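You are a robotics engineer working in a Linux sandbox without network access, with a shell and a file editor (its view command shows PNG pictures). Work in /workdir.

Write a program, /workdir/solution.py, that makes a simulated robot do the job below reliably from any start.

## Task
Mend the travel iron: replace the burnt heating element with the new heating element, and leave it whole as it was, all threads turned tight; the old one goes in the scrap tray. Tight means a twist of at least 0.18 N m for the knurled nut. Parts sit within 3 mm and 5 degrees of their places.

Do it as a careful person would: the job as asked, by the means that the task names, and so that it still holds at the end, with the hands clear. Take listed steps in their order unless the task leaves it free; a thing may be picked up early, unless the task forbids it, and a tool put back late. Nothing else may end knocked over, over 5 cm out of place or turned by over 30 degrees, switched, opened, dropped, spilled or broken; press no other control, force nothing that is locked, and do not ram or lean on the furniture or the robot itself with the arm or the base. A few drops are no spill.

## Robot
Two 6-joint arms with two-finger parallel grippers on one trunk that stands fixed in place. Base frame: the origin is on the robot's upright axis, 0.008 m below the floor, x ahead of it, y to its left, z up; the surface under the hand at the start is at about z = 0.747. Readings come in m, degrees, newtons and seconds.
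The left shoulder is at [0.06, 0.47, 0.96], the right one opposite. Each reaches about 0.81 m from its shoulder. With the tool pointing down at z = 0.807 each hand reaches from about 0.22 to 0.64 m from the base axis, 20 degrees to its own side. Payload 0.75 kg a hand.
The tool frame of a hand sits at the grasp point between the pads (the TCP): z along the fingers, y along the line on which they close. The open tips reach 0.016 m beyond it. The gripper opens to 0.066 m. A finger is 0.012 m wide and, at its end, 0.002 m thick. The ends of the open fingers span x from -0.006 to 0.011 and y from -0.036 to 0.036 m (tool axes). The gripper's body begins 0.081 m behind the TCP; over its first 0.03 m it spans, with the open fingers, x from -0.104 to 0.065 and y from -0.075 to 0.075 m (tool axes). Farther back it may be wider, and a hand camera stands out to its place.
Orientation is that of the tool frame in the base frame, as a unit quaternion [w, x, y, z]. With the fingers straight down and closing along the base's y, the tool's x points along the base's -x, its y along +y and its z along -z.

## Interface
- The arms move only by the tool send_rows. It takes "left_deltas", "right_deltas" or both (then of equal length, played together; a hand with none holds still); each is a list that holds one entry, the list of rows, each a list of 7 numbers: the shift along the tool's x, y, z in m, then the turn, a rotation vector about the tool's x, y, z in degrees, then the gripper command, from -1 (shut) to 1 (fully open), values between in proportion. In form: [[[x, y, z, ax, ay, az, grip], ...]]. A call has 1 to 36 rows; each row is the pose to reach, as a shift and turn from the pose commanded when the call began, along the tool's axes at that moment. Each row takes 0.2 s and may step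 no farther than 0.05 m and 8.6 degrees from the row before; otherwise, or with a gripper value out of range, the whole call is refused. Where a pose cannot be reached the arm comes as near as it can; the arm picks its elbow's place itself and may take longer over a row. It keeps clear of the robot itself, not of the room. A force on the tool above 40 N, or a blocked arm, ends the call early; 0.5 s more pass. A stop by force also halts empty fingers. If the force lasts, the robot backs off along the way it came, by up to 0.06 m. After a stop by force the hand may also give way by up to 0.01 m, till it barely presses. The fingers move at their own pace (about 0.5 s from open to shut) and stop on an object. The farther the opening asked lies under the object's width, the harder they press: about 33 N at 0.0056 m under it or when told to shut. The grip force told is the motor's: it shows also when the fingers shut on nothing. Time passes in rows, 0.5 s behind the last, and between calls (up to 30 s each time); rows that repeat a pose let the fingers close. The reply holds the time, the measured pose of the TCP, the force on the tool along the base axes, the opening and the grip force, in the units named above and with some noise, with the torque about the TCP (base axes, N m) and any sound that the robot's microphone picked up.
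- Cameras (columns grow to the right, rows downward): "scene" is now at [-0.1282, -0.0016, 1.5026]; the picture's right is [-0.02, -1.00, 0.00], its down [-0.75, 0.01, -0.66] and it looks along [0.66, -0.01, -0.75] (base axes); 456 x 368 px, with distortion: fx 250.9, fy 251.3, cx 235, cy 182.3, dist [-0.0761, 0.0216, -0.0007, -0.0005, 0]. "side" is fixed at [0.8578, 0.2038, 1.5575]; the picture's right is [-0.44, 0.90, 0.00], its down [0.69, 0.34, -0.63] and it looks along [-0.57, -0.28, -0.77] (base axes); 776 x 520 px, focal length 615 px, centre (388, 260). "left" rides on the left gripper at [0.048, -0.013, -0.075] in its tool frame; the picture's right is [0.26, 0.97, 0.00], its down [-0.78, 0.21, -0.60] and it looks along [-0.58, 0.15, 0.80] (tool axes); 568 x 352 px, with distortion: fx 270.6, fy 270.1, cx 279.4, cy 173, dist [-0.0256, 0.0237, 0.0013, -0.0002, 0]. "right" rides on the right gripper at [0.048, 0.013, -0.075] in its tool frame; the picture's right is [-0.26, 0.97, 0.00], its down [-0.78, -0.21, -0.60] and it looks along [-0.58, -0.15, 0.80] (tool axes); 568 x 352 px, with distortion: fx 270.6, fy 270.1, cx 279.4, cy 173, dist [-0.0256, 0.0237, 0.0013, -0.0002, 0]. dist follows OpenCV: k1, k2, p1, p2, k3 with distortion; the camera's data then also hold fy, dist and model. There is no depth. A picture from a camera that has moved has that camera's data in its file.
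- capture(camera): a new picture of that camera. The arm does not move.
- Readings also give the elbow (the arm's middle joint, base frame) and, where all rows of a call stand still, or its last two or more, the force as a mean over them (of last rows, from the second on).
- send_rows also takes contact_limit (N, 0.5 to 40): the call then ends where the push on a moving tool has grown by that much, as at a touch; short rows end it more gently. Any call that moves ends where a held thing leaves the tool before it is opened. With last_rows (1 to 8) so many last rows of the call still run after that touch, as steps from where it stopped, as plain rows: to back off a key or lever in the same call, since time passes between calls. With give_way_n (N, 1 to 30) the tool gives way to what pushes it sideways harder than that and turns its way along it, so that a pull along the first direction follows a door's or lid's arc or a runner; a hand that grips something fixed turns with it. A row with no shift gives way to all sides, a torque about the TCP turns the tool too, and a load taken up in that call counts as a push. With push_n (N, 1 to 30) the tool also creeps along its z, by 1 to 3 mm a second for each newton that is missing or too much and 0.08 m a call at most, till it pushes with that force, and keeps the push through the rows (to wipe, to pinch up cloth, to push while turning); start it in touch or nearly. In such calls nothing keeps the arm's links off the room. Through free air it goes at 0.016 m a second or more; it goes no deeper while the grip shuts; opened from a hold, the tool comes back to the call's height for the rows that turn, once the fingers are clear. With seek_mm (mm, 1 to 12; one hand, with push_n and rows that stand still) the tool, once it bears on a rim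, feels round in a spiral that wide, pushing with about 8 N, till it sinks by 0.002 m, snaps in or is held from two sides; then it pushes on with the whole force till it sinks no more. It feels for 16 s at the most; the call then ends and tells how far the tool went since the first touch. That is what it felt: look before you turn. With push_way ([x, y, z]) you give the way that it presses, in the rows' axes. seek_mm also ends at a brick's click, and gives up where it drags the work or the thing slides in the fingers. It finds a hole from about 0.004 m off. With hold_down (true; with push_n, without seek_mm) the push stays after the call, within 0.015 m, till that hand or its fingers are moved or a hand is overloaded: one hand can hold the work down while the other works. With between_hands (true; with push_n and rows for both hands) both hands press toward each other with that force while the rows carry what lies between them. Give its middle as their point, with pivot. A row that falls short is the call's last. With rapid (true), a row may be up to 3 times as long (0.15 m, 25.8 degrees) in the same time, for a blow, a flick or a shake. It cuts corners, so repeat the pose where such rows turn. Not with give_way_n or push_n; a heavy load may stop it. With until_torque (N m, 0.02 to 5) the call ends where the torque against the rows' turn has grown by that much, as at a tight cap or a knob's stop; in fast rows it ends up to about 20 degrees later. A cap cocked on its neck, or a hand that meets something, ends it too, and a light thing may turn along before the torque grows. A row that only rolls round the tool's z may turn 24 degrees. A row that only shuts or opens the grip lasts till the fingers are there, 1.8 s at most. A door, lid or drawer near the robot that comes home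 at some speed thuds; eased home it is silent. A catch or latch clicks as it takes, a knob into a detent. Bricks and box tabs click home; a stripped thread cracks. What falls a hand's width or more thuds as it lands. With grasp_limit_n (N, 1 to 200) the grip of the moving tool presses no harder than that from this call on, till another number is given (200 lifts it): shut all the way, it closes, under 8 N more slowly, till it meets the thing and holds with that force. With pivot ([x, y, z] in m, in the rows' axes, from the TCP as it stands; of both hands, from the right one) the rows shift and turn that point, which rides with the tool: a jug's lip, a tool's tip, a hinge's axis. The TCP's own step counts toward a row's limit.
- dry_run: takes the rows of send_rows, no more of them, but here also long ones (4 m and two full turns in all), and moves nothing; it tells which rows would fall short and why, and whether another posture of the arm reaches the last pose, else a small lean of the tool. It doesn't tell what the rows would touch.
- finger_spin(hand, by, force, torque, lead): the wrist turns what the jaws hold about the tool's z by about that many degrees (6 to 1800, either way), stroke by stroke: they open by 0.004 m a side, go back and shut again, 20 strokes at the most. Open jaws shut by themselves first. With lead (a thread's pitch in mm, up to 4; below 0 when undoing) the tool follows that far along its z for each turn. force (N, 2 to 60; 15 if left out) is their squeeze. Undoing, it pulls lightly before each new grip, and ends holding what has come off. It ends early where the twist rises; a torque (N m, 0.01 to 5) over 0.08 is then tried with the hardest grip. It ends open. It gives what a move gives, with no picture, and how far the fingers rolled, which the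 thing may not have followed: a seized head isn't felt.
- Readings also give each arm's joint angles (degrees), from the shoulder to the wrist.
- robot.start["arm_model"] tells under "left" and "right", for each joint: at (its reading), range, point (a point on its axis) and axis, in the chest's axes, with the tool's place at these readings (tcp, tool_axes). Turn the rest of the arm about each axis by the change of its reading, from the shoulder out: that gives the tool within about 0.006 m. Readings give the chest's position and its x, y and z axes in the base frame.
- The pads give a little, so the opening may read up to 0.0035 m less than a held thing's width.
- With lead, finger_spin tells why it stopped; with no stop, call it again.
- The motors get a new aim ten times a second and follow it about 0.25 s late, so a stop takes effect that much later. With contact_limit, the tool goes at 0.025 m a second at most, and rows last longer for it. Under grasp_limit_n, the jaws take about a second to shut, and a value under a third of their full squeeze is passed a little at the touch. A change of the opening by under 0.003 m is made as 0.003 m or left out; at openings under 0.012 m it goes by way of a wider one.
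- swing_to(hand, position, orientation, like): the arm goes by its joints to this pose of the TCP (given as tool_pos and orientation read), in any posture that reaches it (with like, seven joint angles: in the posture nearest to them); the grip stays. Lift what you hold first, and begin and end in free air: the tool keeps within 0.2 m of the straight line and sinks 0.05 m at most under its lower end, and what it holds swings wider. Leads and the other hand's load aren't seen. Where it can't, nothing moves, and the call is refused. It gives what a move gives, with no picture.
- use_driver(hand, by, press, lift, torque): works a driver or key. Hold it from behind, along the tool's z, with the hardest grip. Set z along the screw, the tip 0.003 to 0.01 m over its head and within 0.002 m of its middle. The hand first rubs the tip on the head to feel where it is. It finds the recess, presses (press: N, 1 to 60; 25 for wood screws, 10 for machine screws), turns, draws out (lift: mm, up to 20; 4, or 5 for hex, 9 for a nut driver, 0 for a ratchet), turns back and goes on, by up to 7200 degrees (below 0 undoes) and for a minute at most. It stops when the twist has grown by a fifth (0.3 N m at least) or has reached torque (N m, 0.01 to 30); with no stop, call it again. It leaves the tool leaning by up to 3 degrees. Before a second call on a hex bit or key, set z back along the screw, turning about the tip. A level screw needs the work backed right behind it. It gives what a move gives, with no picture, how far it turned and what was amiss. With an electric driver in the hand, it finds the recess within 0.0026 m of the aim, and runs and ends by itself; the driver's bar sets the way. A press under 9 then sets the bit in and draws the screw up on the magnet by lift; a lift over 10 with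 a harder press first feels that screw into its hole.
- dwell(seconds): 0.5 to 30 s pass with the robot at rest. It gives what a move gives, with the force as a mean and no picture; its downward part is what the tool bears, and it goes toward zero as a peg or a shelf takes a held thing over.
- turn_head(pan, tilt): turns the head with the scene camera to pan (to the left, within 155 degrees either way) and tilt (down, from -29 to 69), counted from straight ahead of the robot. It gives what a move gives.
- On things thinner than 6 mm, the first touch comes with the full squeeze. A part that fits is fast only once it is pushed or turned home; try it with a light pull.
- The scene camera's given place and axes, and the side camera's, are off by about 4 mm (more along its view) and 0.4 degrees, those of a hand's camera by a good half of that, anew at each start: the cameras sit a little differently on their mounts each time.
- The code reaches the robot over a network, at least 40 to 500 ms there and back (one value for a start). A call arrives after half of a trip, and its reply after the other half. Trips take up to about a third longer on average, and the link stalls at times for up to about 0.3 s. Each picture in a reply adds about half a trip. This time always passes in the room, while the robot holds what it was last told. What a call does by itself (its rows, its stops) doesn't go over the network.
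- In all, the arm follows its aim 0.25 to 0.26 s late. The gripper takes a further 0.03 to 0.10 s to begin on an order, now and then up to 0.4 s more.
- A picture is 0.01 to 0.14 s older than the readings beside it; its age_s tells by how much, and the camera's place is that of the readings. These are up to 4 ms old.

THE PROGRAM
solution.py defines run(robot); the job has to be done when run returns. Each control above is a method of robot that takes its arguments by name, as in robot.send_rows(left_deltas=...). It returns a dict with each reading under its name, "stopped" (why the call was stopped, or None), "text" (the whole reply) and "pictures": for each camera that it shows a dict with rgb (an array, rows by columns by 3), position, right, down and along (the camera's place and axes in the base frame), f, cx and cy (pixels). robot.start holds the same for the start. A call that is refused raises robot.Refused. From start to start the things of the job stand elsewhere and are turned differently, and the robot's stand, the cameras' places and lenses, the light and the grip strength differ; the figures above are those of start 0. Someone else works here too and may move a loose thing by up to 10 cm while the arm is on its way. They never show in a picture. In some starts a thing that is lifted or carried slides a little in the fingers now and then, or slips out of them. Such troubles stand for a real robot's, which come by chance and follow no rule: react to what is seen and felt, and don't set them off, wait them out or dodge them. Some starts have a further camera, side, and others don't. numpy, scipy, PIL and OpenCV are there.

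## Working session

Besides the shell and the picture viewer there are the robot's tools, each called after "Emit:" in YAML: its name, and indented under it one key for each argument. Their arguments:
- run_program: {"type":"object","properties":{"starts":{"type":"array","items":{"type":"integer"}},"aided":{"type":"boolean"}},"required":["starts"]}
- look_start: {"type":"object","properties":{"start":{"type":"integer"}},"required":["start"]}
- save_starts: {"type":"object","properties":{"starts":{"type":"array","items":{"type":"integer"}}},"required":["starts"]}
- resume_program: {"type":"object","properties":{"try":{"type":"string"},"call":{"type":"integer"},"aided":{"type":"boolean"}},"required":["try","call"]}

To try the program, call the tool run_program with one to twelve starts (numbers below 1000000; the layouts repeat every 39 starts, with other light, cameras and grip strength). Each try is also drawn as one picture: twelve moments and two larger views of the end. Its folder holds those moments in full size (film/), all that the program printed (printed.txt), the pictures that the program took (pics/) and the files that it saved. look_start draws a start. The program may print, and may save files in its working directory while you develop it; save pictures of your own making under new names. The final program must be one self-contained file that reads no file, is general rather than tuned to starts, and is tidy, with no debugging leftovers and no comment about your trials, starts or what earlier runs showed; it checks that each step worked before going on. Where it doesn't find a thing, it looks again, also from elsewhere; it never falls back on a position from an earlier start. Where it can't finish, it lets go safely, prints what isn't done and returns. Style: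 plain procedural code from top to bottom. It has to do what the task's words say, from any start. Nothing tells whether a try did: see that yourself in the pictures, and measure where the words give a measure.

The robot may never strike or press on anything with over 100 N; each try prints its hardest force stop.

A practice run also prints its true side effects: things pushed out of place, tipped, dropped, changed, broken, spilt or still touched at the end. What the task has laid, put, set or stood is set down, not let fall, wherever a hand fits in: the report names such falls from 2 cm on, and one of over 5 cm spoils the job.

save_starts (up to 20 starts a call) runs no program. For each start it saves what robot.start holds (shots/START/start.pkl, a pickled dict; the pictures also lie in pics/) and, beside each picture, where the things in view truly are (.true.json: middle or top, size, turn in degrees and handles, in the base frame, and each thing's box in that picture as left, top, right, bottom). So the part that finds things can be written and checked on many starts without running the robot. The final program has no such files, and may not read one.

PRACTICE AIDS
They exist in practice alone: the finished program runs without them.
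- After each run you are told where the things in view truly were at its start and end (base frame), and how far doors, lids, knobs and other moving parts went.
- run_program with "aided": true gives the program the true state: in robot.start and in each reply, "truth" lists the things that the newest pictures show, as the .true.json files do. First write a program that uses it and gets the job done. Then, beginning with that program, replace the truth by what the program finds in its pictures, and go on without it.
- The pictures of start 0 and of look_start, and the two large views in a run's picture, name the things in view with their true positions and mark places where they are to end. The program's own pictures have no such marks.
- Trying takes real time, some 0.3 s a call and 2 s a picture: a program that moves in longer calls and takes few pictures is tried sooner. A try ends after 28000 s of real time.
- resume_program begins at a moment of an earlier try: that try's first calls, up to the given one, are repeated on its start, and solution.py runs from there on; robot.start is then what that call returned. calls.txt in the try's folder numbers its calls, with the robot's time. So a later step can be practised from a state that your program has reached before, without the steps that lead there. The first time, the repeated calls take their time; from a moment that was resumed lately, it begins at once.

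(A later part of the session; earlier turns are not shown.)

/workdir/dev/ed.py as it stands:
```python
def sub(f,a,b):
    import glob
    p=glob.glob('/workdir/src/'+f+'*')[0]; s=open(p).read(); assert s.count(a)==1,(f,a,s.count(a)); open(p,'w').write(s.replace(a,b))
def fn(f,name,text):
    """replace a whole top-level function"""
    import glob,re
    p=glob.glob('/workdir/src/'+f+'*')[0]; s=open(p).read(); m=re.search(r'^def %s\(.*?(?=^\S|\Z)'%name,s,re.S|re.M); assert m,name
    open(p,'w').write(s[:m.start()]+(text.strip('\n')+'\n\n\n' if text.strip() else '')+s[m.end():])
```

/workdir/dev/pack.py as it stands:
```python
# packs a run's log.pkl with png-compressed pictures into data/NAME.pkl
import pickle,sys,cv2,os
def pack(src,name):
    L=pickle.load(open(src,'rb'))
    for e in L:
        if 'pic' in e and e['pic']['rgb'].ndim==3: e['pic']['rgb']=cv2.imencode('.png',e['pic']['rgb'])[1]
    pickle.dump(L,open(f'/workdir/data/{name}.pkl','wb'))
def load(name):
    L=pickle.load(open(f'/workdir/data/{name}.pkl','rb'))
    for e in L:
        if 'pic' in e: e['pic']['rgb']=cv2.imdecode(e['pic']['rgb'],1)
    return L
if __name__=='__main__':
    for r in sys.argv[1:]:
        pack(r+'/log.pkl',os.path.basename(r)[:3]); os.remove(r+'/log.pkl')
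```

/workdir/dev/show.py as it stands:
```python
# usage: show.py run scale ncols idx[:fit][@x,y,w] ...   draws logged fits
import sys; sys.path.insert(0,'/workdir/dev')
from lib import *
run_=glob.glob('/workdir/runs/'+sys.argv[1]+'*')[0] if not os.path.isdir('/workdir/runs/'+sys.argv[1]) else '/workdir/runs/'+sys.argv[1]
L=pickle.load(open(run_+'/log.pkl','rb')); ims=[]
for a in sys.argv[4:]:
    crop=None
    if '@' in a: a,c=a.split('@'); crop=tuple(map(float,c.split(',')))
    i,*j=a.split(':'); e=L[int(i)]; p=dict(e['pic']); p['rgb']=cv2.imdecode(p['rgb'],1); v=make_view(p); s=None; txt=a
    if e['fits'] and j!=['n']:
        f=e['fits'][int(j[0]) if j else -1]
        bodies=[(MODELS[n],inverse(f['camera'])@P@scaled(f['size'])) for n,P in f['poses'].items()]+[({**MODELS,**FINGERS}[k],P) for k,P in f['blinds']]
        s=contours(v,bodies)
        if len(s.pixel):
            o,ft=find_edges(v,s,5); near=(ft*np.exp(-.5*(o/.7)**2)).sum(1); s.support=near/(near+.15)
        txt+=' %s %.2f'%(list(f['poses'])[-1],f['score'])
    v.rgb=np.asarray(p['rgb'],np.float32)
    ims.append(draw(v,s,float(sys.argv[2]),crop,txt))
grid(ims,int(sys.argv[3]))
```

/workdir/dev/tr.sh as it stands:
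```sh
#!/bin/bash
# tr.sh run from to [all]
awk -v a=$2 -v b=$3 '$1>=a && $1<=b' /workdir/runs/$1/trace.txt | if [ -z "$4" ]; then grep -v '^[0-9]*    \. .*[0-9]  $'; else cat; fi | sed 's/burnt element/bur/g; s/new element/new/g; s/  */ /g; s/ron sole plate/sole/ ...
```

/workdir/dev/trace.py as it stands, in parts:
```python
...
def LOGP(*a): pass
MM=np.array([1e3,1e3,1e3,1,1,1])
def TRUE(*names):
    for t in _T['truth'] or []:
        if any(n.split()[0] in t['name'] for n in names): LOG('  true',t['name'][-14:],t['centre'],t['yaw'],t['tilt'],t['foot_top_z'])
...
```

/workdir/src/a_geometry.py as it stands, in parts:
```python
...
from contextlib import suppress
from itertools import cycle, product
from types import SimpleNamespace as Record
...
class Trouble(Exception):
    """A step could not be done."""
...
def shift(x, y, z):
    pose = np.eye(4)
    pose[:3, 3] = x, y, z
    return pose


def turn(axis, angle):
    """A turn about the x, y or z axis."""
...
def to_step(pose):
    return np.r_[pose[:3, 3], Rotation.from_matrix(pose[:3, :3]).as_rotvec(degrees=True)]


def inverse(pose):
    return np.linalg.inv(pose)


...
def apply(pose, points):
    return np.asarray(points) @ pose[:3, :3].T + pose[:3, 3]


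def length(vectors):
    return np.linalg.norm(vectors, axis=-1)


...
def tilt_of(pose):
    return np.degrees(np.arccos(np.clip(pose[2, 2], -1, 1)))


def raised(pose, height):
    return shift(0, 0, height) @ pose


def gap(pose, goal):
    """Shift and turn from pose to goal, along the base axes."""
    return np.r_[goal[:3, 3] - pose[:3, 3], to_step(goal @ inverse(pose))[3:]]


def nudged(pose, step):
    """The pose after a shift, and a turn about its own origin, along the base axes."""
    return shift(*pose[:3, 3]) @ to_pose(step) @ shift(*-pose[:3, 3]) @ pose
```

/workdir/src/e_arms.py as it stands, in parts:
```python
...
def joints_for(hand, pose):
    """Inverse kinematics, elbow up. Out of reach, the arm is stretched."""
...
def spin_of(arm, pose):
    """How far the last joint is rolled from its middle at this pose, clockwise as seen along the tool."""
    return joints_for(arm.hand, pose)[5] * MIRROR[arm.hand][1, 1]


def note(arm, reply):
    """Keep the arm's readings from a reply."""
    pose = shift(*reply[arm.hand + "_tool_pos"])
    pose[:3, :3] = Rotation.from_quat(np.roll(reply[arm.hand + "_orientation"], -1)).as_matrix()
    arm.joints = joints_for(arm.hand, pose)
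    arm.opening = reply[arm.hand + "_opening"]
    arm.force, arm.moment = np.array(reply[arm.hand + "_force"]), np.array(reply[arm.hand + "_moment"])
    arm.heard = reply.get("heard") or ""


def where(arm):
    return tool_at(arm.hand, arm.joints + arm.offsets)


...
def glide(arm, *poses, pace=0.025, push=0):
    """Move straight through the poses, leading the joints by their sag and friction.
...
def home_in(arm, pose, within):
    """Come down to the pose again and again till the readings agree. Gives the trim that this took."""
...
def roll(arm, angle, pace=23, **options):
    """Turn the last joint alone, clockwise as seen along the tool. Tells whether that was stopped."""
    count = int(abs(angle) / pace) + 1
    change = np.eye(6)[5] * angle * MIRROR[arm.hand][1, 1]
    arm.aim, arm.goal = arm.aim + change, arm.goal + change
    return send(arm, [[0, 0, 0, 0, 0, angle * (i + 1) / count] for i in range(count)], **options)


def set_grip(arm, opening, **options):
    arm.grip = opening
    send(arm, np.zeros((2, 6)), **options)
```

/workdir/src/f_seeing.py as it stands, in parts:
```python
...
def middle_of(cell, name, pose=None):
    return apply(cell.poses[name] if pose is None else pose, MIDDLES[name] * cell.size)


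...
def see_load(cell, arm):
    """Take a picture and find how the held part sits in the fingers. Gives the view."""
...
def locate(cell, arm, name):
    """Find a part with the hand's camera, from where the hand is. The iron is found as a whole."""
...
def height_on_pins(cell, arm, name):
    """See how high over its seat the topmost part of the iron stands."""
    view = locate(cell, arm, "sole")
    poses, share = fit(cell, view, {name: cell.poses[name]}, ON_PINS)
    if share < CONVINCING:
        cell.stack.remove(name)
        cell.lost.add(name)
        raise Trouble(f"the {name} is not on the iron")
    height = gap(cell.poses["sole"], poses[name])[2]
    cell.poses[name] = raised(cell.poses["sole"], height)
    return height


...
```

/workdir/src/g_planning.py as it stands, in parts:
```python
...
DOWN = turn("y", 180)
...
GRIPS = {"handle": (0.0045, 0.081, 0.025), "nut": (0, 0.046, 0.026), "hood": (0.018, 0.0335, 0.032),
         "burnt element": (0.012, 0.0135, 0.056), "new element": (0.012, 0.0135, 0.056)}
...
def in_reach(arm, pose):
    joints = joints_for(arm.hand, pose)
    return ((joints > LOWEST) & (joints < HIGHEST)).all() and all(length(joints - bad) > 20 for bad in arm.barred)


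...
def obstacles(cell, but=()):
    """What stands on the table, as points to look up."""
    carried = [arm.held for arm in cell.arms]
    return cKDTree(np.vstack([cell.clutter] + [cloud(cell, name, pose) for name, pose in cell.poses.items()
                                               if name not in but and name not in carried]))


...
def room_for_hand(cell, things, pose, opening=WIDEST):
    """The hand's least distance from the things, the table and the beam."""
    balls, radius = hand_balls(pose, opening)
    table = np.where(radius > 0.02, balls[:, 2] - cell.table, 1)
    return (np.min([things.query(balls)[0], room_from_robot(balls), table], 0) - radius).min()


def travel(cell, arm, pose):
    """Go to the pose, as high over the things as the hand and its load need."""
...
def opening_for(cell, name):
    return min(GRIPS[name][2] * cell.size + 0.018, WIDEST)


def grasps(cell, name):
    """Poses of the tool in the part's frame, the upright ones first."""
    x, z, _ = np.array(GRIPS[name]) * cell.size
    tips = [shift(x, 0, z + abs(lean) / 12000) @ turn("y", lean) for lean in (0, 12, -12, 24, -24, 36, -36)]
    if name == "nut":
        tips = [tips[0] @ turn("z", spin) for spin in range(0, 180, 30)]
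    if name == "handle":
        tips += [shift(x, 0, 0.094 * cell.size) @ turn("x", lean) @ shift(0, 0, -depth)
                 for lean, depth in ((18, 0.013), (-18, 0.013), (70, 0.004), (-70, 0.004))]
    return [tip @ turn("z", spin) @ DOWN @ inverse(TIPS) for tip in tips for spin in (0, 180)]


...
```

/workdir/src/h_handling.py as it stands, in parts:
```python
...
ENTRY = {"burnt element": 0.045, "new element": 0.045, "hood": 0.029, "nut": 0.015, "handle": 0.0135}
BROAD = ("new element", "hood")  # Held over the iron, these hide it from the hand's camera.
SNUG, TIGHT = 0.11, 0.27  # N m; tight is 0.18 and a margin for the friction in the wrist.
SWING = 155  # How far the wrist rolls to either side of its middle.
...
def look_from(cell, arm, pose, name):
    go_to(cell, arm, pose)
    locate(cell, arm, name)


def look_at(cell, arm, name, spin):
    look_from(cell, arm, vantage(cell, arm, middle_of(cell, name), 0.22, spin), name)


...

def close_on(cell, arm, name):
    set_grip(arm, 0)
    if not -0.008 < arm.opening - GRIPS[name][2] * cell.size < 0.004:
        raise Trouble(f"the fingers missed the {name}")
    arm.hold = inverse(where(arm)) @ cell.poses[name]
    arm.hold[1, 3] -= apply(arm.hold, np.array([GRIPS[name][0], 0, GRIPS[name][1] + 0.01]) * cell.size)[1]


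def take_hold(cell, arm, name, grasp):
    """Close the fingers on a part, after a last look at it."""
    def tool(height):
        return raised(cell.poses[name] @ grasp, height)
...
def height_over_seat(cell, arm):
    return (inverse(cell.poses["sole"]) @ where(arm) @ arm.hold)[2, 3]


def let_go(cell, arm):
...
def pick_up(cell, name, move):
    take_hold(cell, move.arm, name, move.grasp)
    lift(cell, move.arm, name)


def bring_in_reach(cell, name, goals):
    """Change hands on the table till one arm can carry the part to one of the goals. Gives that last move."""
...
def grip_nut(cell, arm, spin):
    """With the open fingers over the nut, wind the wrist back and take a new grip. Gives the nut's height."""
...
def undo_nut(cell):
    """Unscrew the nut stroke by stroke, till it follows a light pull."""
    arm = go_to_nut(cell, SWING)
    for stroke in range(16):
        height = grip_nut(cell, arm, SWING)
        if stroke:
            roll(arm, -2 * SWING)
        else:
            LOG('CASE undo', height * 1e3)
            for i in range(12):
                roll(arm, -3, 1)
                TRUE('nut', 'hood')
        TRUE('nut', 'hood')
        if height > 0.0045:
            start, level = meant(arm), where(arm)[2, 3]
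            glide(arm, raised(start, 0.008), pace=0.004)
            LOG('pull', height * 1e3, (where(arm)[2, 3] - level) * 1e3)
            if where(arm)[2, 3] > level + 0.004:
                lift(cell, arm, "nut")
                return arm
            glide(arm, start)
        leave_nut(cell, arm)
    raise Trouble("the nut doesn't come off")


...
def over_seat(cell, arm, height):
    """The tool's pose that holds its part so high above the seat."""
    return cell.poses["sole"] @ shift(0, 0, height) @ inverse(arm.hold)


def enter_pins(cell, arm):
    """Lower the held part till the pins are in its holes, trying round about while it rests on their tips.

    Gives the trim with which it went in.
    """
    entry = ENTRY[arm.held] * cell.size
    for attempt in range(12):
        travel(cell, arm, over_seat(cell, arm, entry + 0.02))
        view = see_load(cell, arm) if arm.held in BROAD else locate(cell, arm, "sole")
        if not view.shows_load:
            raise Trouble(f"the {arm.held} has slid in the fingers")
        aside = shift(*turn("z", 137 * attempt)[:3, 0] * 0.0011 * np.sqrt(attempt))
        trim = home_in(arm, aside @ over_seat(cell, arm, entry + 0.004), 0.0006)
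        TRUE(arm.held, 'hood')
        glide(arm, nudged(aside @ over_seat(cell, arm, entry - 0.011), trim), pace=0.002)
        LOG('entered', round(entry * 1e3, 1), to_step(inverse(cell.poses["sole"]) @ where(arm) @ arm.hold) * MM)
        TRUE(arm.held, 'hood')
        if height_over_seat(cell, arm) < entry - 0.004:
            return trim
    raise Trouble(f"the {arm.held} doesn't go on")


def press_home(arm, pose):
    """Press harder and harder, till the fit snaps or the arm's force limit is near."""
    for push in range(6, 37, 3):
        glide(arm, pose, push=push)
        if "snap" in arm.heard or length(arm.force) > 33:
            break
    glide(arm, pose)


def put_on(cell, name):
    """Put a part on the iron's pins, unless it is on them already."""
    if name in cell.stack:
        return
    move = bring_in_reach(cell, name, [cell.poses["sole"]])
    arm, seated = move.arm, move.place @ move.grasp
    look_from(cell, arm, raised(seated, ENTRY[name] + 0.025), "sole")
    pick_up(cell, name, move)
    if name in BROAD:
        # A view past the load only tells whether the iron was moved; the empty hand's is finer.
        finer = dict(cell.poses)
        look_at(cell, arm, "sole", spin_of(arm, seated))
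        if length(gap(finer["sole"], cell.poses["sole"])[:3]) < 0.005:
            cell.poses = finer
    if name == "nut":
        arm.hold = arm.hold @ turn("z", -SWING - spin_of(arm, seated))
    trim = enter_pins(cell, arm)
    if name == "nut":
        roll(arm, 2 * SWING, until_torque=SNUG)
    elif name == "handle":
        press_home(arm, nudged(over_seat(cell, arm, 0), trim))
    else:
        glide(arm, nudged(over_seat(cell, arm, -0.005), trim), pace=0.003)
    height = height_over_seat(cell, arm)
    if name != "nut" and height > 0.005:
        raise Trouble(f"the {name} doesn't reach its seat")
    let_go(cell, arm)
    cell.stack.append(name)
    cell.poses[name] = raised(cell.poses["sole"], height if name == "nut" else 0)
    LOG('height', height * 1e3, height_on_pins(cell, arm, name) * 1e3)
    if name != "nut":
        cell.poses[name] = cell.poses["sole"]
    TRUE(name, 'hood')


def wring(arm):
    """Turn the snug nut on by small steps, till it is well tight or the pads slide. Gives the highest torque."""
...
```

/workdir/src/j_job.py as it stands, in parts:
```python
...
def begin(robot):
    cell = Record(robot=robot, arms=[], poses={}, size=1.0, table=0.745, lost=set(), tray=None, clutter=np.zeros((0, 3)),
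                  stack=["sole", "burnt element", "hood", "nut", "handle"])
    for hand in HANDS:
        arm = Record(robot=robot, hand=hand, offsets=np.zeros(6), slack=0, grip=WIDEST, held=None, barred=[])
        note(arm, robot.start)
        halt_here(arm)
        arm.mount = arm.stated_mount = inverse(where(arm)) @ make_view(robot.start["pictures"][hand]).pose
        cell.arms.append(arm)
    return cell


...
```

```bash
cd /workdir; dev/tr.sh 028_start6 345 380 all
```

```text
345 fit 59 sole+new+hood 0.75 [ 0.5 -1.3 -0. -0. 0. 0.1] tilt0.1 ERR [-0.5 -0.4 -0.4] 1 t0
345 fit 59 hood 0.80 [ 0. -0.1 -0.1 -0. 0. -0. ] tilt0.1 ERR [-1.4 0.5 -0.1] 1 t0
345 height -0.11256294620313329 -0.07012201534339901
345 true avel iron hood [0.37, 0.153, 0.764] -91.0 0 [0.746, 0.783]
345 recover 
345 STEP 9 put_on nut
346 . l t828 [370.4 170.8 839.1] q5 -47.6 F [7.2, -7.1, -2.0] Mz -0.04 op65.9 0.1 
347 . swing l t829 [370.4 170.8 839.1] q5 -47.6 F [8.2, -7.2, -2.7] Mz -0.04 op65.9 0.1 
348 fit 60 sole+new+hood 0.76 [ 0.4 0.1 0.1 -0. 0. 0.1] tilt0.1 ERR [-0.1 -0.3 -0.3] 1 t0
348 take_hold left nut 
349 . l t836 [288.5 313.9 810.8] q5 31.5 F [1.6, -1.6, 3.9] Mz -0.05 op65.9 0.1 
350 . swing l t837 [288.1 314.1 809.9] q5 31.6 F [0.4, 0.3, 4.5] Mz -0.05 op65.9 0.1 
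351 fit 61 nut 0.69 [-2.7 -1.6 0.6 -0.2 -0.1 0.3] tilt0.2 ERR [-3.2 -1.2 1.3] -132 t0
351 fit 61 nut 0.69 [-2.8 -1.6 -0.3 -0. -0. 0.4] tilt0.0 ERR [-3.3 -1.2 1.7] -132 t0
352 . l t840 [286.4 311.6 786.5] q5 32.3 F [1.6, -0.5, 5.7] Mz -0.09 op46.1 0.0 
353 . l t842 [286.7 311.2 774.9] q5 32.3 F [2.2, -2.0, 3.3] Mz -0.09 op46.1 0.1 
354 . l t844 [284.3 312.9 772.8] q5 33.1 F [1.0, 0.1, 4.7] Mz -0.01 op46.1 0.1 
354 home_in miss [ 0.7 -0.3 0.5 -0.2 -0.2 -0. ] trim [-1.3 1.1 -1.2 0.4 0.2 -0. ] q [ 35.4 14.2 137.3 -1.1 28.7 33.2]
355 . l t846 [283.8 313.2 754.1] q5 33.2 F [-1.1, 0.8, 4.3] Mz 0.08 op46.1 0.0 
356 . l t848 [284.1 313. 754. ] q5 32.9 F [-1.3, 1.4, 6.3] Mz -0.06 op26.6 32.7 
356 lift left nut
357 . l t851 [283.4 313.7 784. ] q5 32.9 F [-1.6, 0.8, -8.1] Mz -0.03 op26.6 33.4 
358 fit 62 nut 0.62 [ 0.4 -0.1 -0.1 0. 0.1 -0. ] tilt0.1 ERR [-3.7 -1. 1.4] -131 t0
358 fit 62 nut 0.65 [ 0.8 -0. -0.9 0.1 1.2 -0. ] tilt1.1 ERR [-3.4 -0.9 0.6] -131 t0
359 . l t858 [363.6 183.4 843.8] q5 143.9 F [-6.1, 6.9, 0.0] Mz -0.05 op26.6 32.7 
360 . l t861 [370.7 169.4 834.6] q5 153.8 F [1.8, -1.4, 3.6] Mz 0.03 op26.6 33.0 
361 . swing l t862 [370.6 169.5 834.3] q5 153.8 F [1.5, -0.8, 2.6] Mz 0.06 op26.6 33.0 
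362 fit 63 nut 0.55 [ 0.1 0. -0.1 -0.1 -0. -0. ] tilt0.4 ERR [-0.4 -2.9 0.8] 27 t0
362 fit 63 nut 0.64 [-0.5 0.9 -1.9 -0.6 -0.1 0. ] tilt0.9 ERR [-1. -2. -1.1] 27 t0
362 fit 63 sole+new+hood 0.61 [ 0.6 -3.3 0.5 0. -0. -0. ] tilt0.1 ERR [ 0.5 -3.7 0.1] 1 t0
363 . l t865 [371.9 167.8 820.5] q5 154.2 F [-0.6, 0.7, 2.8] Mz 0.08 op26.6 33.1 
364 . l t868 [371.1 166.6 819.7] q5 154.6 F [0.4, 0.9, 3.0] Mz 0.04 op26.6 33.3 
365 . l t870 [373.3 165.3 820.2] q5 154.2 F [0.6, 0.2, 3.8] Mz 0.06 op24.6 32.3 
366 . l t872 [371. 164.7 822.2] q5 154.3 F [1.8, -1.8, 2.6] Mz -0.06 op24.6 32.7 
367 . l t875 [372.5 165.7 821.7] q5 154.4 F [1.2, -1.1, 2.9] Mz 0.02 op24.6 32.7 
368 . l t877 [371.6 166.6 830.1] q5 153.9 F [3.8, -3.6, 0.4] Mz 0.01 op0.0 26.3 STOP stopped in row 3 (left hand): the held thing left the tool; the commanded pose is now
368 TROUBLE stopped in row 3 (left hand): the held thing left the tool; the commanded pose is now the measured one
368 recover 
369 . l t878 [371.1 167.1 830.1] q5 153.9 F [2.6, -1.8, 1.2] Mz -0.01 op19.8 0.1 
370 . l t881 [370.4 168.3 886. ] q5 153.7 F [-0.3, -1.3, -6.9] Mz -0.03 op19.8 0.1 
371 . l t883 [370.8 167.8 887.9] q5 153.6 F [-1.2, -0.2, -5.5] Mz 0.03 op65.9 0.1 
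371 search nut
372 . swing l t884 [371.1 167.7 889.4] q5 153.8 F [1.6, -1.5, -4.1] Mz 0.0 op65.9 0.0 
373 . l t891 [281.5 217.8 955. ] q5 24.0 F [7.2, -7.0, -1.9] Mz 0.01 op65.9 0.1 
374 . l t894 [266.1 226.3 964.7] q5 4.7 F [6.9, -7.1, 0.4] Mz 0.04 op65.9 0.1 
375 . swing l t895 [266.1 226.3 964.7] q5 4.7 F [6.8, -6.7, -0.2] Mz 0.04 op65.9 0.1 
376 candidate 0.30 0.00 [355.6 162.1 798.1]
376 candidate 0.00 0.72 [345.9 204.8 747. ]
376 candidate 0.72 0.62 [333.2 209.8 785.7]
376 candidate 0.00 0.72 [345.9 204.8 747. ]
376 candidate 0.72 0.62 [333.2 209.8 785.7]
376 candidate 0.00 0.72 [345.9 204.8 747. ]
376 candidate 0.71 0.63 [333.4 209.7 785.2]
376 candidate 0.00 0.72 [345.9 204.8 747. ]
376 candidate 0.71 0.63 [333.4 209.7 785.2]
377 . l t902 [279.9 238.4 900.6] q5 2.0 F [2.3, -2.3, 4.5] Mz 0.03 op65.9 0.1 
378 . swing l t903 [279.8 238.4 900.6] q5 2.0 F [0.3, -1.3, 3.5] Mz 0.06 op65.9 0.0 
379 fit 65 nut 0.72 [ 1.6 0.3 -3.2 -3.6 -3.6 -0.9] tilt27.0 ERR [-5.2 1.1 4.5] -154 t25
379 STEP 9 put_on nut
379 TROUBLE there is no way to carry the nut
379 recover 
379 STEP 9 put_on nut
379 TROUBLE there is no way to carry the nut
379 recover 
379 STEP 9 put_on nut
379 TROUBLE there is no way to carry the nut
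379 recover 
379 STEP 9 put_on nut
379 TROUBLE there is no way to carry the nut
379 recover 
379 STEP 9 put_on nut
379 TROUBLE there is no way to carry the nut
379 recover 
379 STEP 9 put_on nut
379 TROUBLE there is no way to carry the nut
380 . l t909 [ 299.2 582.1 1030.5] q5 -0.9 F [-5.6, -3.0, -4.4] Mz 0.0 op65.9 0.0 
```

```bash
cd /workdir; cat dev/lib.py dev/t_nut.py; for s in 1 9 10; do echo == $s; a=$(grep "STEP 11" runs/028_start$s/trace.txt | head -1 | cut -d' ' -f1); dev/tr.sh 028_start$s $a $((a+32)) | cut -c1-150; done
```

```text
import sys,glob,json,os,pickle,time
sys.path.insert(0,'/workdir/dev')
for f in sorted(glob.glob('/workdir/src/*.py')): exec(compile(open(f).read(),f,'exec'))
from pack import load
np.set_printoptions(precision=3,suppress=True,linewidth=200)
def loadlog(path):
    L=pickle.load(open(path,'rb'))
    for e in L:
        if 'pic' in e: e['pic']['rgb']=cv2.imdecode(e['pic']['rgb'],1)
    return L
def tool(r,h):
    T=shift(*r[h+'_tool_pos']); q=r[h+'_orientation']; T[:3,:3]=Rotation.from_quat([*q[1:],q[0]]).as_matrix(); return T
def draw(view,s,k=1.0,crop=None,text=''):
    H,W=view.rgb.shape[:2]; x,y,w=crop or (W/2,H/2,W); ow,oh=int(568*k),int(352*k); z=ow/w
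    im=cv2.warpAffine(np.clip(view.rgb[:,:,::-1],0,255).astype(np.uint8),np.array([[z,0,ow/2-z*x],[0,z,oh/2-z*y]]),(ow,oh),flags=cv2.INTER_CUBIC)
    if s is not None:
        sup=getattr(s,'support',np.ones(len(s.pixel)))
        for p,u in zip(s.pixel,sup):
            cv2.circle(im,tuple(np.round((z*(p-[x,y])+[ow/2,oh/2])*16).astype(int).tolist()),14,(0,255,255) if u>0.5 else(255,0,255),-1,cv2.LINE_AA,4)
    cv2.putText(im,text,(4,14),0,0.45,(255,255,255),1)
    return im
def grid(ims,n,f='/tmp/z.png'):
    ims=list(ims)
    while len(ims)%n: ims.append(ims[0]*0)
    cv2.imwrite(f,np.vstack([np.hstack(ims[i:i+n]) for i in range(0,len(ims),n)]))
NAMES={'travel iron sole plate':('sole',17,28.5,.18),'travel iron hood':('hood',17,29,.177),'knurled nut':('nut',0,48.5,.026),'travel iron handle':('handle',4.6,74.6,.128),'new heating element':('new element',11.85,18.75,.1397),'burnt heating element':('burnt element',11.85,18.75,.1397)}
def true_poses(truth,k=None):
    T={t['name']:t for t in truth}; out={}
    if k is None: so=T['travel iron sole plate']; k=(so['size'][0]+so['size'][1])/0.27
    for n,t in T.items():
        if n in NAMES:
            a,x,z,_=NAMES[n]; out[a]=shift(*t['centre'])@turn('z',t['yaw'])@shift(-x*k/1000,0,-z*k/1000)
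    return out,k
def all_views(pattern='02*',old=True):
    """yields tag, view (pose, blinds set), poses, size"""
    if old:
        cache={}
        for e in pickle.load(open('/workdir/data/views.pkl','rb')):
            if e['run'] not in cache: cache={e['run']:loadlog(e['run']+'/log.pkl')}
            v=make_view(cache[e['run']][e['i']]['pic']); v.blinds=fingers_seen(e['mount'],e['opening'])
            yield '%s:%d'%(e['run'][14:],e['i']),v,{n:v.pose@p for n,p in e['poses'].items()},e['k']
    for r in sorted(glob.glob('/workdir/runs/'+pattern)):
        for i,e in enumerate(loadlog(r+'/log.pkl')):
            fs=[f for f in e['fits'] if f['score']>0.5 and not f.get('quiet')]
            if fs:
                f=fs[-1]; yield '%s:%d'%(r[14:],i),view_of(e,f),f['poses'],f['size']
def view_of(e,f):
    v=make_view(e['pic']); v.pose=f['camera']; v.blinds=[({**MODELS,**FINGERS}[k],P) for k,P in f['blinds']]; return v
import sys; sys.path.insert(0,'/workdir/dev')
from lib import *
D=[]
for r in sorted(glob.glob('runs/022*')):
    for i,e in enumerate(loadlog(r+'/log.pkl')):
        fs=[f for f in e['fits'] if list(f['poses'])==['nut']]
        if not fs: continue
        f=fs[0]; v=view_of(e,f); cell=Record(size=f['size'],stack=[],poses={})
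        t=[t for t in e['truth'] if 'nut' in t['name']][0]; off=np.array([5,-.5,0] if '17' in r[8:] else [-2.4,-1.8,-2])/1e3
        D.append((v,cell,shift(*(t['centre']+off-MIDDLES['nut']*cell.size))))
m=shift(*MIDDLES['nut'])
for crease,c,R,h in product(((),(2,),(3,)),(0.5,1),(12.8,13),(3.5,3.8)):
  MODELS['nut']=mesh(("brass", lathe(0, 0, [(R-c, 42), (R, 42+c), (R, 55-c), (R-c, 55)], 28),*crease),("bore", lathe(0, 0, [(h, 55), (h, 55.05)], 14)))
  o=[]
  for v,cell,g in D:
      p,s=fit(cell,v,{'nut':g},LYING); p2,s2=fit(cell,v,{'nut':g},LOOSE); o.append((s,s2,gap(g@m,p2['nut']@m)[2]*1e3,tilt_of(p2['nut'])))
  o=np.array(o); print(crease,c,R,h,o.mean(0),o.min(0)[:2],o.std(0)[2].round(2))
== 1
502 STEP 11 put_on handle
506 fit 77 sole+new+hood+nut 0.69 [-2.3 2.8 0. -0. 0. -0.1] tilt0.0 ERR [ 0.8 -2.7 1.2] -1 t0
506 take_hold left handle 
510 fit 78 handle 0.83 [-0. -0.2 -0.1 0.4 -0.7 -0.1] tilt0.8 ERR [ 5.3 -6.4 3.1] -0 t0
510 fit 78 handle 0.83 [ 0.2 0.5 0.8 -0. -0. -0. ] tilt0.0 ERR [ 5.5 -5.6 2.7] -0 t0
515 home_in miss [-0. -0.4 0.2 -0.2 0. 0.3] trim [-1.7 0.6 -1.1 0. 0.1 0. ] q [ 22.8 13. 127.4 1.2 41.6 82. ]
517 lift left handle
519 fit 79 handle 0.78 [ 0.1 -0.4 -0.1 0. -0. 0.1] tilt0.2 ERR [ 5.7 -5.2 1.6] 0 t0
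519 fit 79 handle 0.79 [ 0.3 0.1 -0.5 0.1 0. 0.1] tilt0.2 ERR [ 5.9 -4.7 1.2] 0 t0
523 fit 80 handle 0.77 [ 0.1 0. -0.1 -0. -0. -0. ] tilt0.2 ERR [ 0.4 -1.6 2.4] -1 t0
523 fit 80 handle 0.79 [ 0.9 -1.8 -0.7 0.7 0.3 0.1] tilt0.6 ERR [ 1.2 -3.5 1.9] -1 t0
523 fit 80 sole+new+hood+nut 0.65 [ 1.1 -1.6 0. -0. 0. 0.4] tilt0.0 ERR [ 1.9 -4.3 1.3] -0 t0
529 home_in miss [ 0.5 0.2 -0. 0.1 -0.2 -0.1] trim [ 0.4 -0.2 1.6 -0.1 -0.1 0. ] q [ 44.4 50.7 49.4 1.6 81.8 -25.9]
529 true avel iron hood [0.459, 0.057, 0.762] -69.0 0 [0.744, 0.78]
529 true el iron handle [0.455, 0.068, 0.827] -69.0 0 [0.792, 0.862]
530 entered 14.4 [-0.5 3.3 13.6 0.1 -0.2 0.1]
530 true avel iron hood [0.459, 0.057, 0.762] -69.0 0 [0.744, 0.78]
530 true el iron handle [0.457, 0.07, 0.823] -69.0 3 [0.788, 0.858]
533 fit 81 handle 0.76 [ 0.2 -0.4 0. 0. 0. -0.4] tilt0.6 ERR [ 1.3 -2.1 2. ] -0 t3
533 fit 81 handle 0.77 [ 0.8 -2.1 0.1 1.1 0.4 -0.2] tilt1.7 ERR [ 1.9 -3.7 2.1] -0 t3
533 fit 81 sole+new+hood+nut 0.62 [-0.4 0.1 0. -0. 0. -0.1] tilt0.0 ERR [ 1.5 -4.2 1.3] -0 t0
== 9
442 STEP 11 put_on handle
446 fit 71 sole+new+hood+nut 0.69 [-1.5 2.4 0.1 -0. 0. -0.1] tilt0.1 ERR [-5.7 0.6 -1.2] -1 t0
446 take_hold left handle 
450 fit 72 handle 0.83 [ 0.4 -0.7 0.6 0.2 -0.9 0. ] tilt1.0 ERR [-1.6 -4. 1.9] -0 t0
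450 fit 72 handle 0.82 [-0.1 -0.2 1.2 0. -0. -0. ] tilt0.0 ERR [-2.1 -3.4 1.3] -0 t0
453 home_in miss [ 0.3 0.1 -0.4 -0. 0.2 0.9] trim [-1.1 0.6 -0.7 0.2 0.2 -0.2] q [ 34.2 15.8 119.4 2.2 44.1 135.2]
455 lift left handle
457 fit 73 handle 0.66 [ 1.1 -2.2 -0.2 -0.2 -0. 0.4] tilt0.3 ERR [-1.8 -5. 1.1] -1 t0
457 fit 73 handle 0.78 [ 0.2 0.6 -2. -0.2 -0. 0.1] tilt0.3 ERR [-2.7 -2.2 -0.7] -1 t0
461 fit 74 handle 0.76 [ 0.2 -0.3 -0. -0. -0. -0.1] tilt0.3 ERR [-5.5 0.9 0.1] -0 t0
461 fit 74 handle 0.77 [ 0.3 -0.5 -0.3 -0.1 -0. -0.2] tilt0.3 ERR [-5.3 0.6 -0.1] -0 t0
461 fit 74 sole+new+hood+nut 0.69 [ 0.6 -0.5 0. -0. 0. 0.3] tilt0.1 ERR [-5.1 0. -1.2] -1 t0
467 home_in miss [ 0.3 0.2 0.6 0.1 0. -0.1] trim [ 0. -0.4 1.1 -0.2 -0.1 0.1] q [ 50.6 41. 65.3 2.5 72.6 -12.8]
467 true avel iron hood [0.401, 0.04, 0.771] -65.0 0 [0.753, 0.789]
467 true el iron handle [0.396, 0.051, 0.836] -64.0 0 [0.801, 0.871]
468 entered 14.2 [-0.3 0.7 3.7 0. -0.2 0.2]
468 true avel iron hood [0.401, 0.04, 0.771] -65.0 0 [0.753, 0.789]
468 true el iron handle [0.396, 0.052, 0.823] -64.0 1 [0.788, 0.858]
471 . l t1007 [392.5 53.3 846.2] q5 -12.9 F [-3.4, 4.1, 17.4] Mz -0.07 op23.6 30.0 HEARD snap
== 10
460 STEP 11 put_on handle
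465 fit 72 sole+new+hood+nut 0.68 [ 0.4 3.4 -0.1 -0. -0. -0.6] tilt0.3 ERR [2.8 4.8 2.6] 0 t0
465 take_hold left handle 
469 fit 73 handle 0.83 [-7. -1.4 0.7 -1.1 0.3 0.1] tilt1.2 ERR [-4. 3.4 4.5] -0 t0
469 fit 73 handle 0.82 [-6.5 -0.9 1. -0. 0. 0.1] tilt0.0 ERR [-3.5 3.8 3.7] -0 t0
472 home_in miss [-0.2 -0.4 0.2 -0.3 0.1 0.7] trim [-1. 0.7 -0.9 0.2 0.2 -0.3] q [ 26.6 19.1 116.6 -1.3 43.7 28.8]
474 lift left handle
476 fit 74 handle 0.66 [-0.5 -0.3 -0.1 0. 0. 0.1] tilt0.5 ERR [-4.8 4.1 3.9] -0 t1
476 fit 74 handle 0.74 [ 3. -0.2 -1.8 -0.2 1.3 0.2] tilt1.8 ERR [-1.2 4.3 2.2] 0 t1
480 fit 75 handle 0.71 [-0.1 0. -0.1 -0. 0. -0.2] tilt0.1 ERR [3.4 6.5 3.7] 0 t1
480 fit 75 handle 0.75 [-1.9 -1.2 -1.4 0.3 -0.3 -0.1] tilt0.6 ERR [1.5 5.3 2.4] 0 t1
480 fit 75 sole+new+hood+nut 0.61 [-0.1 -0.4 -0. 0. 0. 0.2] tilt0.2 ERR [2.6 4.4 2.6] 0 t0
482 home_in miss [ 0.1 0.6 0.7 -0.1 -0.1 0.4] trim [-0.6 0.4 -0.3 0.2 0.2 -0.2] q [ 43. 26.7 94.4 -0.8 57.7 -106. ]
482 true avel iron hood [0.38, 0.163, 0.763] -151.0 0 [0.747, 0.779]
482 true el iron handle [0.389, 0.168, 0.82] -151.0 1 [0.789, 0.851]
483 entered 12.7 [-1.8 0.6 3.8 0.1 0.2 -0.2]
483 true avel iron hood [0.38, 0.163, 0.763] -151.0 0 [0.746, 0.779]
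483 true el iron handle [0.39, 0.169, 0.808] -151.0 1 [0.777, 0.839]
484 . l t947 [391.6 167.3 831.9] q5 -106.1 F [2.4, -1.3, 15.0] Mz -0.06 op22.2 32.9 HEARD snap
489 fit 76 sole+new+hood+nut+handle 0.68 [ 0.3 0.6 0.1 -0. -0. -0.3] tilt0.3 ERR [2.9 5. 2.7] 0 t0
489 fit 76 handle 0.75 [ 0.1 0.2 1.2 0. -0. -0. ] tilt0.3 ERR [3.1 5. 3.2] 0 t0
489 height 1.8280315816053272 1.1608143428349926
489 true avel iron hood [0.38, 0.163, 0.763] -151.0 0 [0.747, 0.779]
489 true el iron handle [0.39, 0.17, 0.806] -151.0 0 [0.775, 0.837]
492 END wall 1014 cpu 77 pics 77
```

```bash
cd /workdir; python3 dev/show.py 028_start6 0.9 2 62:n@300,190,260 63:n@300,190,260 63 65; sed -n '360,372p' runs/028_start6/calls.txt | cut -c1-200
```

```text
360 860.6 s send_rows
361 861.8 s swing_to
362 862.2 s capture
363 865.1 s send_rows
364 867.5 s send_rows
365 869.9 s send_rows
366 872.4 s send_rows
367 874.8 s send_rows
368 876.8 s send_rows
369 878.4 s send_rows
370 881.1 s send_rows
371 882.7 s send_rows
372 883.9 s swing_to
```

View /tmp/z.png

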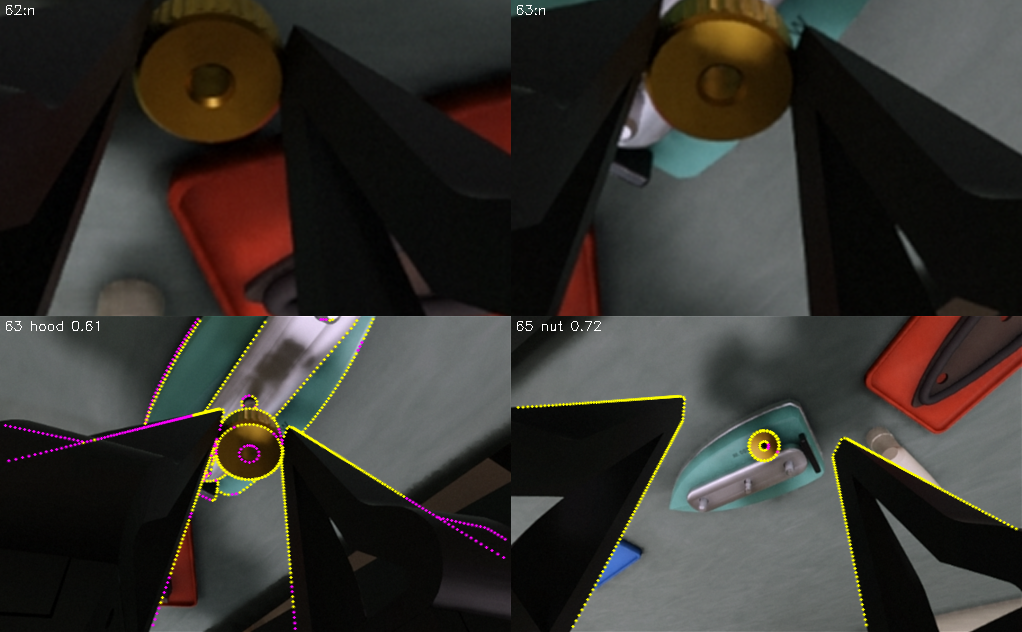

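```bash
cd /workdir; cat > dev/t_plan.py <<'E'
import sys; sys.path.insert(0,'/workdir/dev')
from lib import *
LOG=LOGP=lambda *a:None
S=pickle.load(open(f'runs/{sys.argv[1]}/states.pkl','rb')); n=int(sys.argv[2]) if sys.argv[2]!='last' else max(S); name=sys.argv[3]
i,cell=pickle.loads(S[n]); P=cell.poses[name]
print(to_step(inverse(cell.poses['sole'])@P)*[1e3,1e3,1e3,1,1,1],middle_of(cell,name),tilt_of(P))
things=obstacles(cell,but=[name])
for arm in cell.arms:
    for g in grasps(cell,name):
        p=P@g; print(arm.hand,'tilt %.0f'%tilt_of(p@DOWN),in_reach(arm,p),in_reach(arm,raised(p,.06)),'room %.1f'%(1e3*room_for_hand(cell,things,p,opening_for(cell,name))),joints_for(arm.hand,p).round())
E
python3 dev/t_plan.py 028_start6 last nut | head -26; python3 dev/t_plan.py 028_start1 last handle | head -24
```

```text
[-31.349 -13.534   2.708  23.702 -12.804   5.482] [0.335 0.21  0.783] 27.027873544058743
left tilt 27 False True room 6.8 [ 49.  16. 135. -66.  11.  28.]
left tilt 27 False False room 8.0 [  49.   16.  135.  -66.   11. -152.]
left tilt 27 False True room 5.9 [ 49.  16. 135. -66.  11.  58.]
left tilt 27 False True room 8.5 [  49.   16.  135.  -66.   11. -122.]
left tilt 27 False True room 4.2 [ 49.  16. 135. -66.  11.  88.]
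left tilt 27 False True room 3.3 [ 49.  16. 135. -66.  11. -92.]
left tilt 27 False True room 14.1 [ 49.  16. 135. -66.  11. 118.]
left tilt 27 False True room 6.9 [ 49.  16. 135. -66.  11. -62.]
left tilt 27 False True room 12.3 [ 49.  16. 135. -66.  11. 148.]
left tilt 27 False True room 13.4 [ 49.  16. 135. -66.  11. -32.]
left tilt 27 False True room 14.6 [ 49.  16. 135. -66.  11. 178.]
left tilt 27 False True room 10.4 [ 49.  16. 135. -66.  11.  -2.]
right tilt 27 False False room 6.8 [ 75.  70.  26. -26.  89. 162.]
right tilt 27 False False room 8.0 [ 75.  70.  26. -26.  89. -18.]
right tilt 27 False False room 5.9 [ 75.  70.  26. -26.  89. 132.]
right tilt 27 False False room 8.5 [ 75.  70.  26. -26.  89. -48.]
right tilt 27 False False room 4.2 [ 75.  70.  26. -26.  89. 102.]
right tilt 27 False False room 3.3 [ 75.  70.  26. -26.  89. -78.]
right tilt 27 False False room 14.1 [ 75.  70.  26. -26.  89.  72.]
right tilt 27 False False room 6.9 [  75.   70.   26.  -26.   89. -108.]
right tilt 27 False False room 12.3 [ 75.  70.  26. -26.  89.  42.]
right tilt 27 False False room 13.4 [  75.   70.   26.  -26.   89. -138.]
right tilt 27 False False room 14.6 [ 75.  70.  26. -26.  89.  12.]
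right tilt 27 False False room 10.4 [  75.   70.   26.  -26.   89. -168.]
[ 12.985 -21.788  72.411 126.001  -8.983  -5.405] [0.376 0.034 0.757] 126.19590609578185
left tilt 126 False False room -157.0 [  74.  103.   32. -120.  112.   39.]
left tilt 126 False False room -157.0 [  74.  103.   32. -120.  112. -141.]
left tilt 125 False False room -155.2 [  74.  103.   26. -114.  119.   38.]
left tilt 125 False False room -155.2 [  74.  103.   26. -114.  119. -142.]
left tilt 125 False False room -154.3 [  73.   93.   57. -125.  111.   50.]
left tilt 125 False False room -154.3 [  73.   93.   57. -125.  111. -130.]
left tilt 123 False False room -148.1 [  73.  100.   26. -107.  127.   40.]
left tilt 123 False False room -148.1 [  73.  100.   26. -107.  127. -140.]
left tilt 122 False False room -146.2 [  71.   87.   73. -133.  109.   55.]
left tilt 122 False False room -146.2 [  71.   87.   73. -133.  109. -125.]
left tilt 119 False False room -135.7 [ 71.  98.  26. -99. 134.  44.]
left tilt 119 False False room -135.7 [  71.   98.   26.  -99.  134. -136.]
left tilt 118 False False room -133.0 [  67.   82.   85. -145.  108.   58.]
left tilt 118 False False room -133.0 [  67.   82.   85. -145.  108. -122.]
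left tilt 144 False False room -202.2 [  68.  109.   26. -138.  120.   35.]
left tilt 144 False False room -202.2 [  68.  109.   26. -138.  120. -145.]
left tilt 108 False False room -101.4 [  77.   88.   53. -102.  104.   48.]
left tilt 108 False False room -101.4 [  77.   88.   53. -102.  104. -132.]
left tilt 164 False False room -241.2 [ 50. 108.  26. 157. 140.  11.]
left tilt 164 False False room -241.2 [  50.  108.   26.  157.  140. -169.]
left tilt 56 True True room -22.1 [ 75.  57.  78. -66.  66.  38.]
left tilt 56 True True room -22.1 [  75.   57.   78.  -66.   66. -142.]
right tilt 126 False False room -157.0 [  73.  101.   37. -134.  100. -126.]
```

```bash
cd /workdir; cp -r src old/src3; cat > /tmp/e.py <<'E'
import sys; sys.path.insert(0,'/workdir/dev')
from ed import *
sub('h','''BROAD = ("new element", "hood")  # Held over the iron, these hide it from the hand's camera.\n''','')
sub('e','''    arm.heard = reply.get("heard") or ""''','''    arm.heard += reply.get("heard") or ""''')
sub('j','''held=None, barred=[])''','''held=None, heard="", barred=[])''')
fn('h','close_on','''
def close_on(cell, arm, name):
    """Shut the fingers on a part. They push it to their middle; the tall handle tips rather than slides."""
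    arm.heard = ""
    set_grip(arm, 0)
    if not -0.008 < arm.opening - GRIPS[name][2] * cell.size < 0.004:
        raise Trouble(f"the fingers missed the {name}")
    hold = inverse(where(arm)) @ cell.poses[name]
    off = apply(hold, np.array([GRIPS[name][0], 0, GRIPS[name][1] + 0.01]) * cell.size)[1]
    arm.hold = turn("x", -np.degrees(off / 0.055) * (name == "handle")) @ shift(0, -off, 0) @ hold
''')
sub('h','''    for stroke in range(16):
        height = grip_nut(cell, arm, SWING)
        if stroke:
            roll(arm, -2 * SWING)
        else:
            LOG('CASE undo', height * 1e3)
            for i in range(12):
                roll(arm, -3, 1)
                TRUE('nut', 'hood')
''','''    for _ in range(16):
        height = grip_nut(cell, arm, SWING)
        roll(arm, -15, 1.5)
        roll(arm, 15 - 2 * SWING)
''')
fn('h','enter_pins','''
def enter_pins(cell, arm):
    """Lower the held part till the pins are in its holes, trying round about while it rests on their tips.

    Gives the trim with which it went in.
    """
    entry = ENTRY[arm.held] * cell.size
    for attempt, angle in zip(range(4 if arm.held == "handle" else 8), cell.spiral):
        travel(cell, arm, over_seat(cell, arm, entry + 0.02))
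        view = locate(cell, arm, "sole") if arm.held == "nut" else see_load(cell, arm)
        if not view.shows_load:
            raise Trouble(f"the {arm.held} has slid in the fingers")
        aside = shift(*turn("z", angle)[:3, 0] * 0.0014 * np.sqrt(attempt))
        trim = home_in(arm, aside @ over_seat(cell, arm, entry + 0.005), 0.0006)
        TRUE(arm.held, 'hood')
        pose = nudged(aside @ over_seat(cell, arm, entry - 0.004), trim)
        glide(arm, pose, pace=0.002)
        LOG('touched', round(entry * 1e3, 1), to_step(inverse(cell.poses["sole"]) @ where(arm) @ arm.hold) * MM)
        glide(arm, raised(pose, -0.002), push=6)
        LOG('entered', arm.held, attempt, round(entry * 1e3, 1), to_step(inverse(cell.poses["sole"]) @ where(arm) @ arm.hold) * MM)
        TRUE(arm.held, 'hood')
        height = height_over_seat(cell, arm)
        glide(arm, nudged(aside @ over_seat(cell, arm, height), trim), push=3)
        if height < entry - 0.0045:
            return trim
    raise Trouble(f"the {arm.held} doesn't go on")
''')
fn('h','press_home','''
def press_home(arm, pose):
    """Press harder and harder, till the fit snaps or the arm's force limit is near."""
    for push in range(6, 40, 3):
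        glide(arm, pose, push=push)
        if "snap" in arm.heard or length(arm.force) > 35:
            break
    glide(arm, pose)
    if "snap" not in arm.heard:
        raise Trouble(f"the {arm.held} doesn't snap home")
''')
fn('h','put_on','''
def put_on(cell, name):
    """Put a part on the iron's pins, unless it is on them already."""
    if name in cell.stack:
        return
    move = bring_in_reach(cell, name, [cell.poses["sole"]])
    arm, seated = move.arm, move.place @ move.grasp
    look_from(cell, arm, raised(seated, ENTRY[name] + 0.025), "sole")
    pick_up(cell, name, move)
    if name == "nut":
        arm.hold = arm.hold @ turn("z", -SWING - spin_of(arm, seated))
    else:
        # A view past the load only tells whether the iron was moved; the empty hand's is finer.
        finer = dict(cell.poses)
        look_at(cell, arm, "sole", spin_of(arm, seated))
        if length(gap(finer["sole"], cell.poses["sole"])[:3]) < 0.007:
            cell.poses = finer
    trim = enter_pins(cell, arm)
    if name == "nut":
        roll(arm, 2 * SWING, until_torque=SNUG)
    elif name == "handle":
        press_home(arm, nudged(over_seat(cell, arm, 0.001), trim))
    else:
        glide(arm, nudged(over_seat(cell, arm, -0.005), trim), pace=0.003)
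    height, highest = height_over_seat(cell, arm), 0.012 if name == "nut" else 0.005
    LOG('height', name, height * 1e3)
    if height > highest and "snap" not in arm.heard:
        raise Trouble(f"the {name} doesn't reach its seat")
    let_go(cell, arm)
    cell.stack.append(name)
    cell.poses[name] = raised(cell.poses["sole"], height if name == "nut" else 0)
    if height_on_pins(cell, arm, name) > highest:
        cell.stack.remove(name)
        raise Trouble(f"the {name} is not down on its seat")
    TRUE(name, 'hood')
''')
sub('f','''    cell.poses[name] = raised(cell.poses["sole"], height)
    return height''','''    cell.poses[name] = raised(cell.poses["sole"], height if height > 0.002 else 0)
    LOG('on pins', name, height * 1e3)
    return height''')
sub('g','''        tips = [tips[0] @ turn("z", spin) for spin in range(0, 180, 30)]''','''        tips = [turn("z", spin) @ tip for tip in tips[:5] for spin in range(0, 180, 30)]''')
E
python3 /tmp/e.py; python3 - <<'E'
import sys; sys.path.insert(0,'/workdir/dev')
from ed import *
sub('j','''                  stack=["sole",''','''                  spiral=count(0, 137), stack=["sole",''')
sub('a','import cycle, product','import count, cycle, islice, product')
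E
grep -n "count" src/*.py | grep -v "^src/a" | cut -c1-140
```

```text
src/d_vision.py:78:    counts = np.ceil(span).astype(int)
src/d_vision.py:79:    edge = np.repeat(np.arange(len(ends)), counts)
src/d_vision.py:80:    share = ((np.arange(len(edge)) - (np.cumsum(counts) - counts)[edge] + 0.5) / counts[edge])[:, None]
src/d_vision.py:92:    return Record(ends=ends[edge[keep]], share=share[keep], weight=(span / counts)[edge[keep]], pixel=pixel[shown],
src/d_vision.py:130:    """Fit six unknowns, counted in their own standard deviations, to the edges in the views.
src/e_arms.py:112:        count = int(max(length(gap(start, end)[:3]) / pace, turning / 4.5, abs(push - arm.push) / 4)) + 1
src/e_arms.py:113:        even = np.arange(1, count + 1) / count
src/e_arms.py:150:    count = int(abs(angle) / pace) + 1
src/e_arms.py:153:    return send(arm, [[0, 0, 0, 0, 0, angle * (i + 1) / count] for i in range(count)], **options)
src/i_finding.py:43:def likely_poses(cell, view, names, count):
src/i_finding.py:63:        if score > -2 and len(chosen) < count and all(
src/i_finding.py:96:    bare = patches == np.bincount(patches[patches > 0]).argmax()
src/j_job.py:26:                  spiral=count(0, 137), stack=["sole", "burnt element", "hood", "nut", "handle"])
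```

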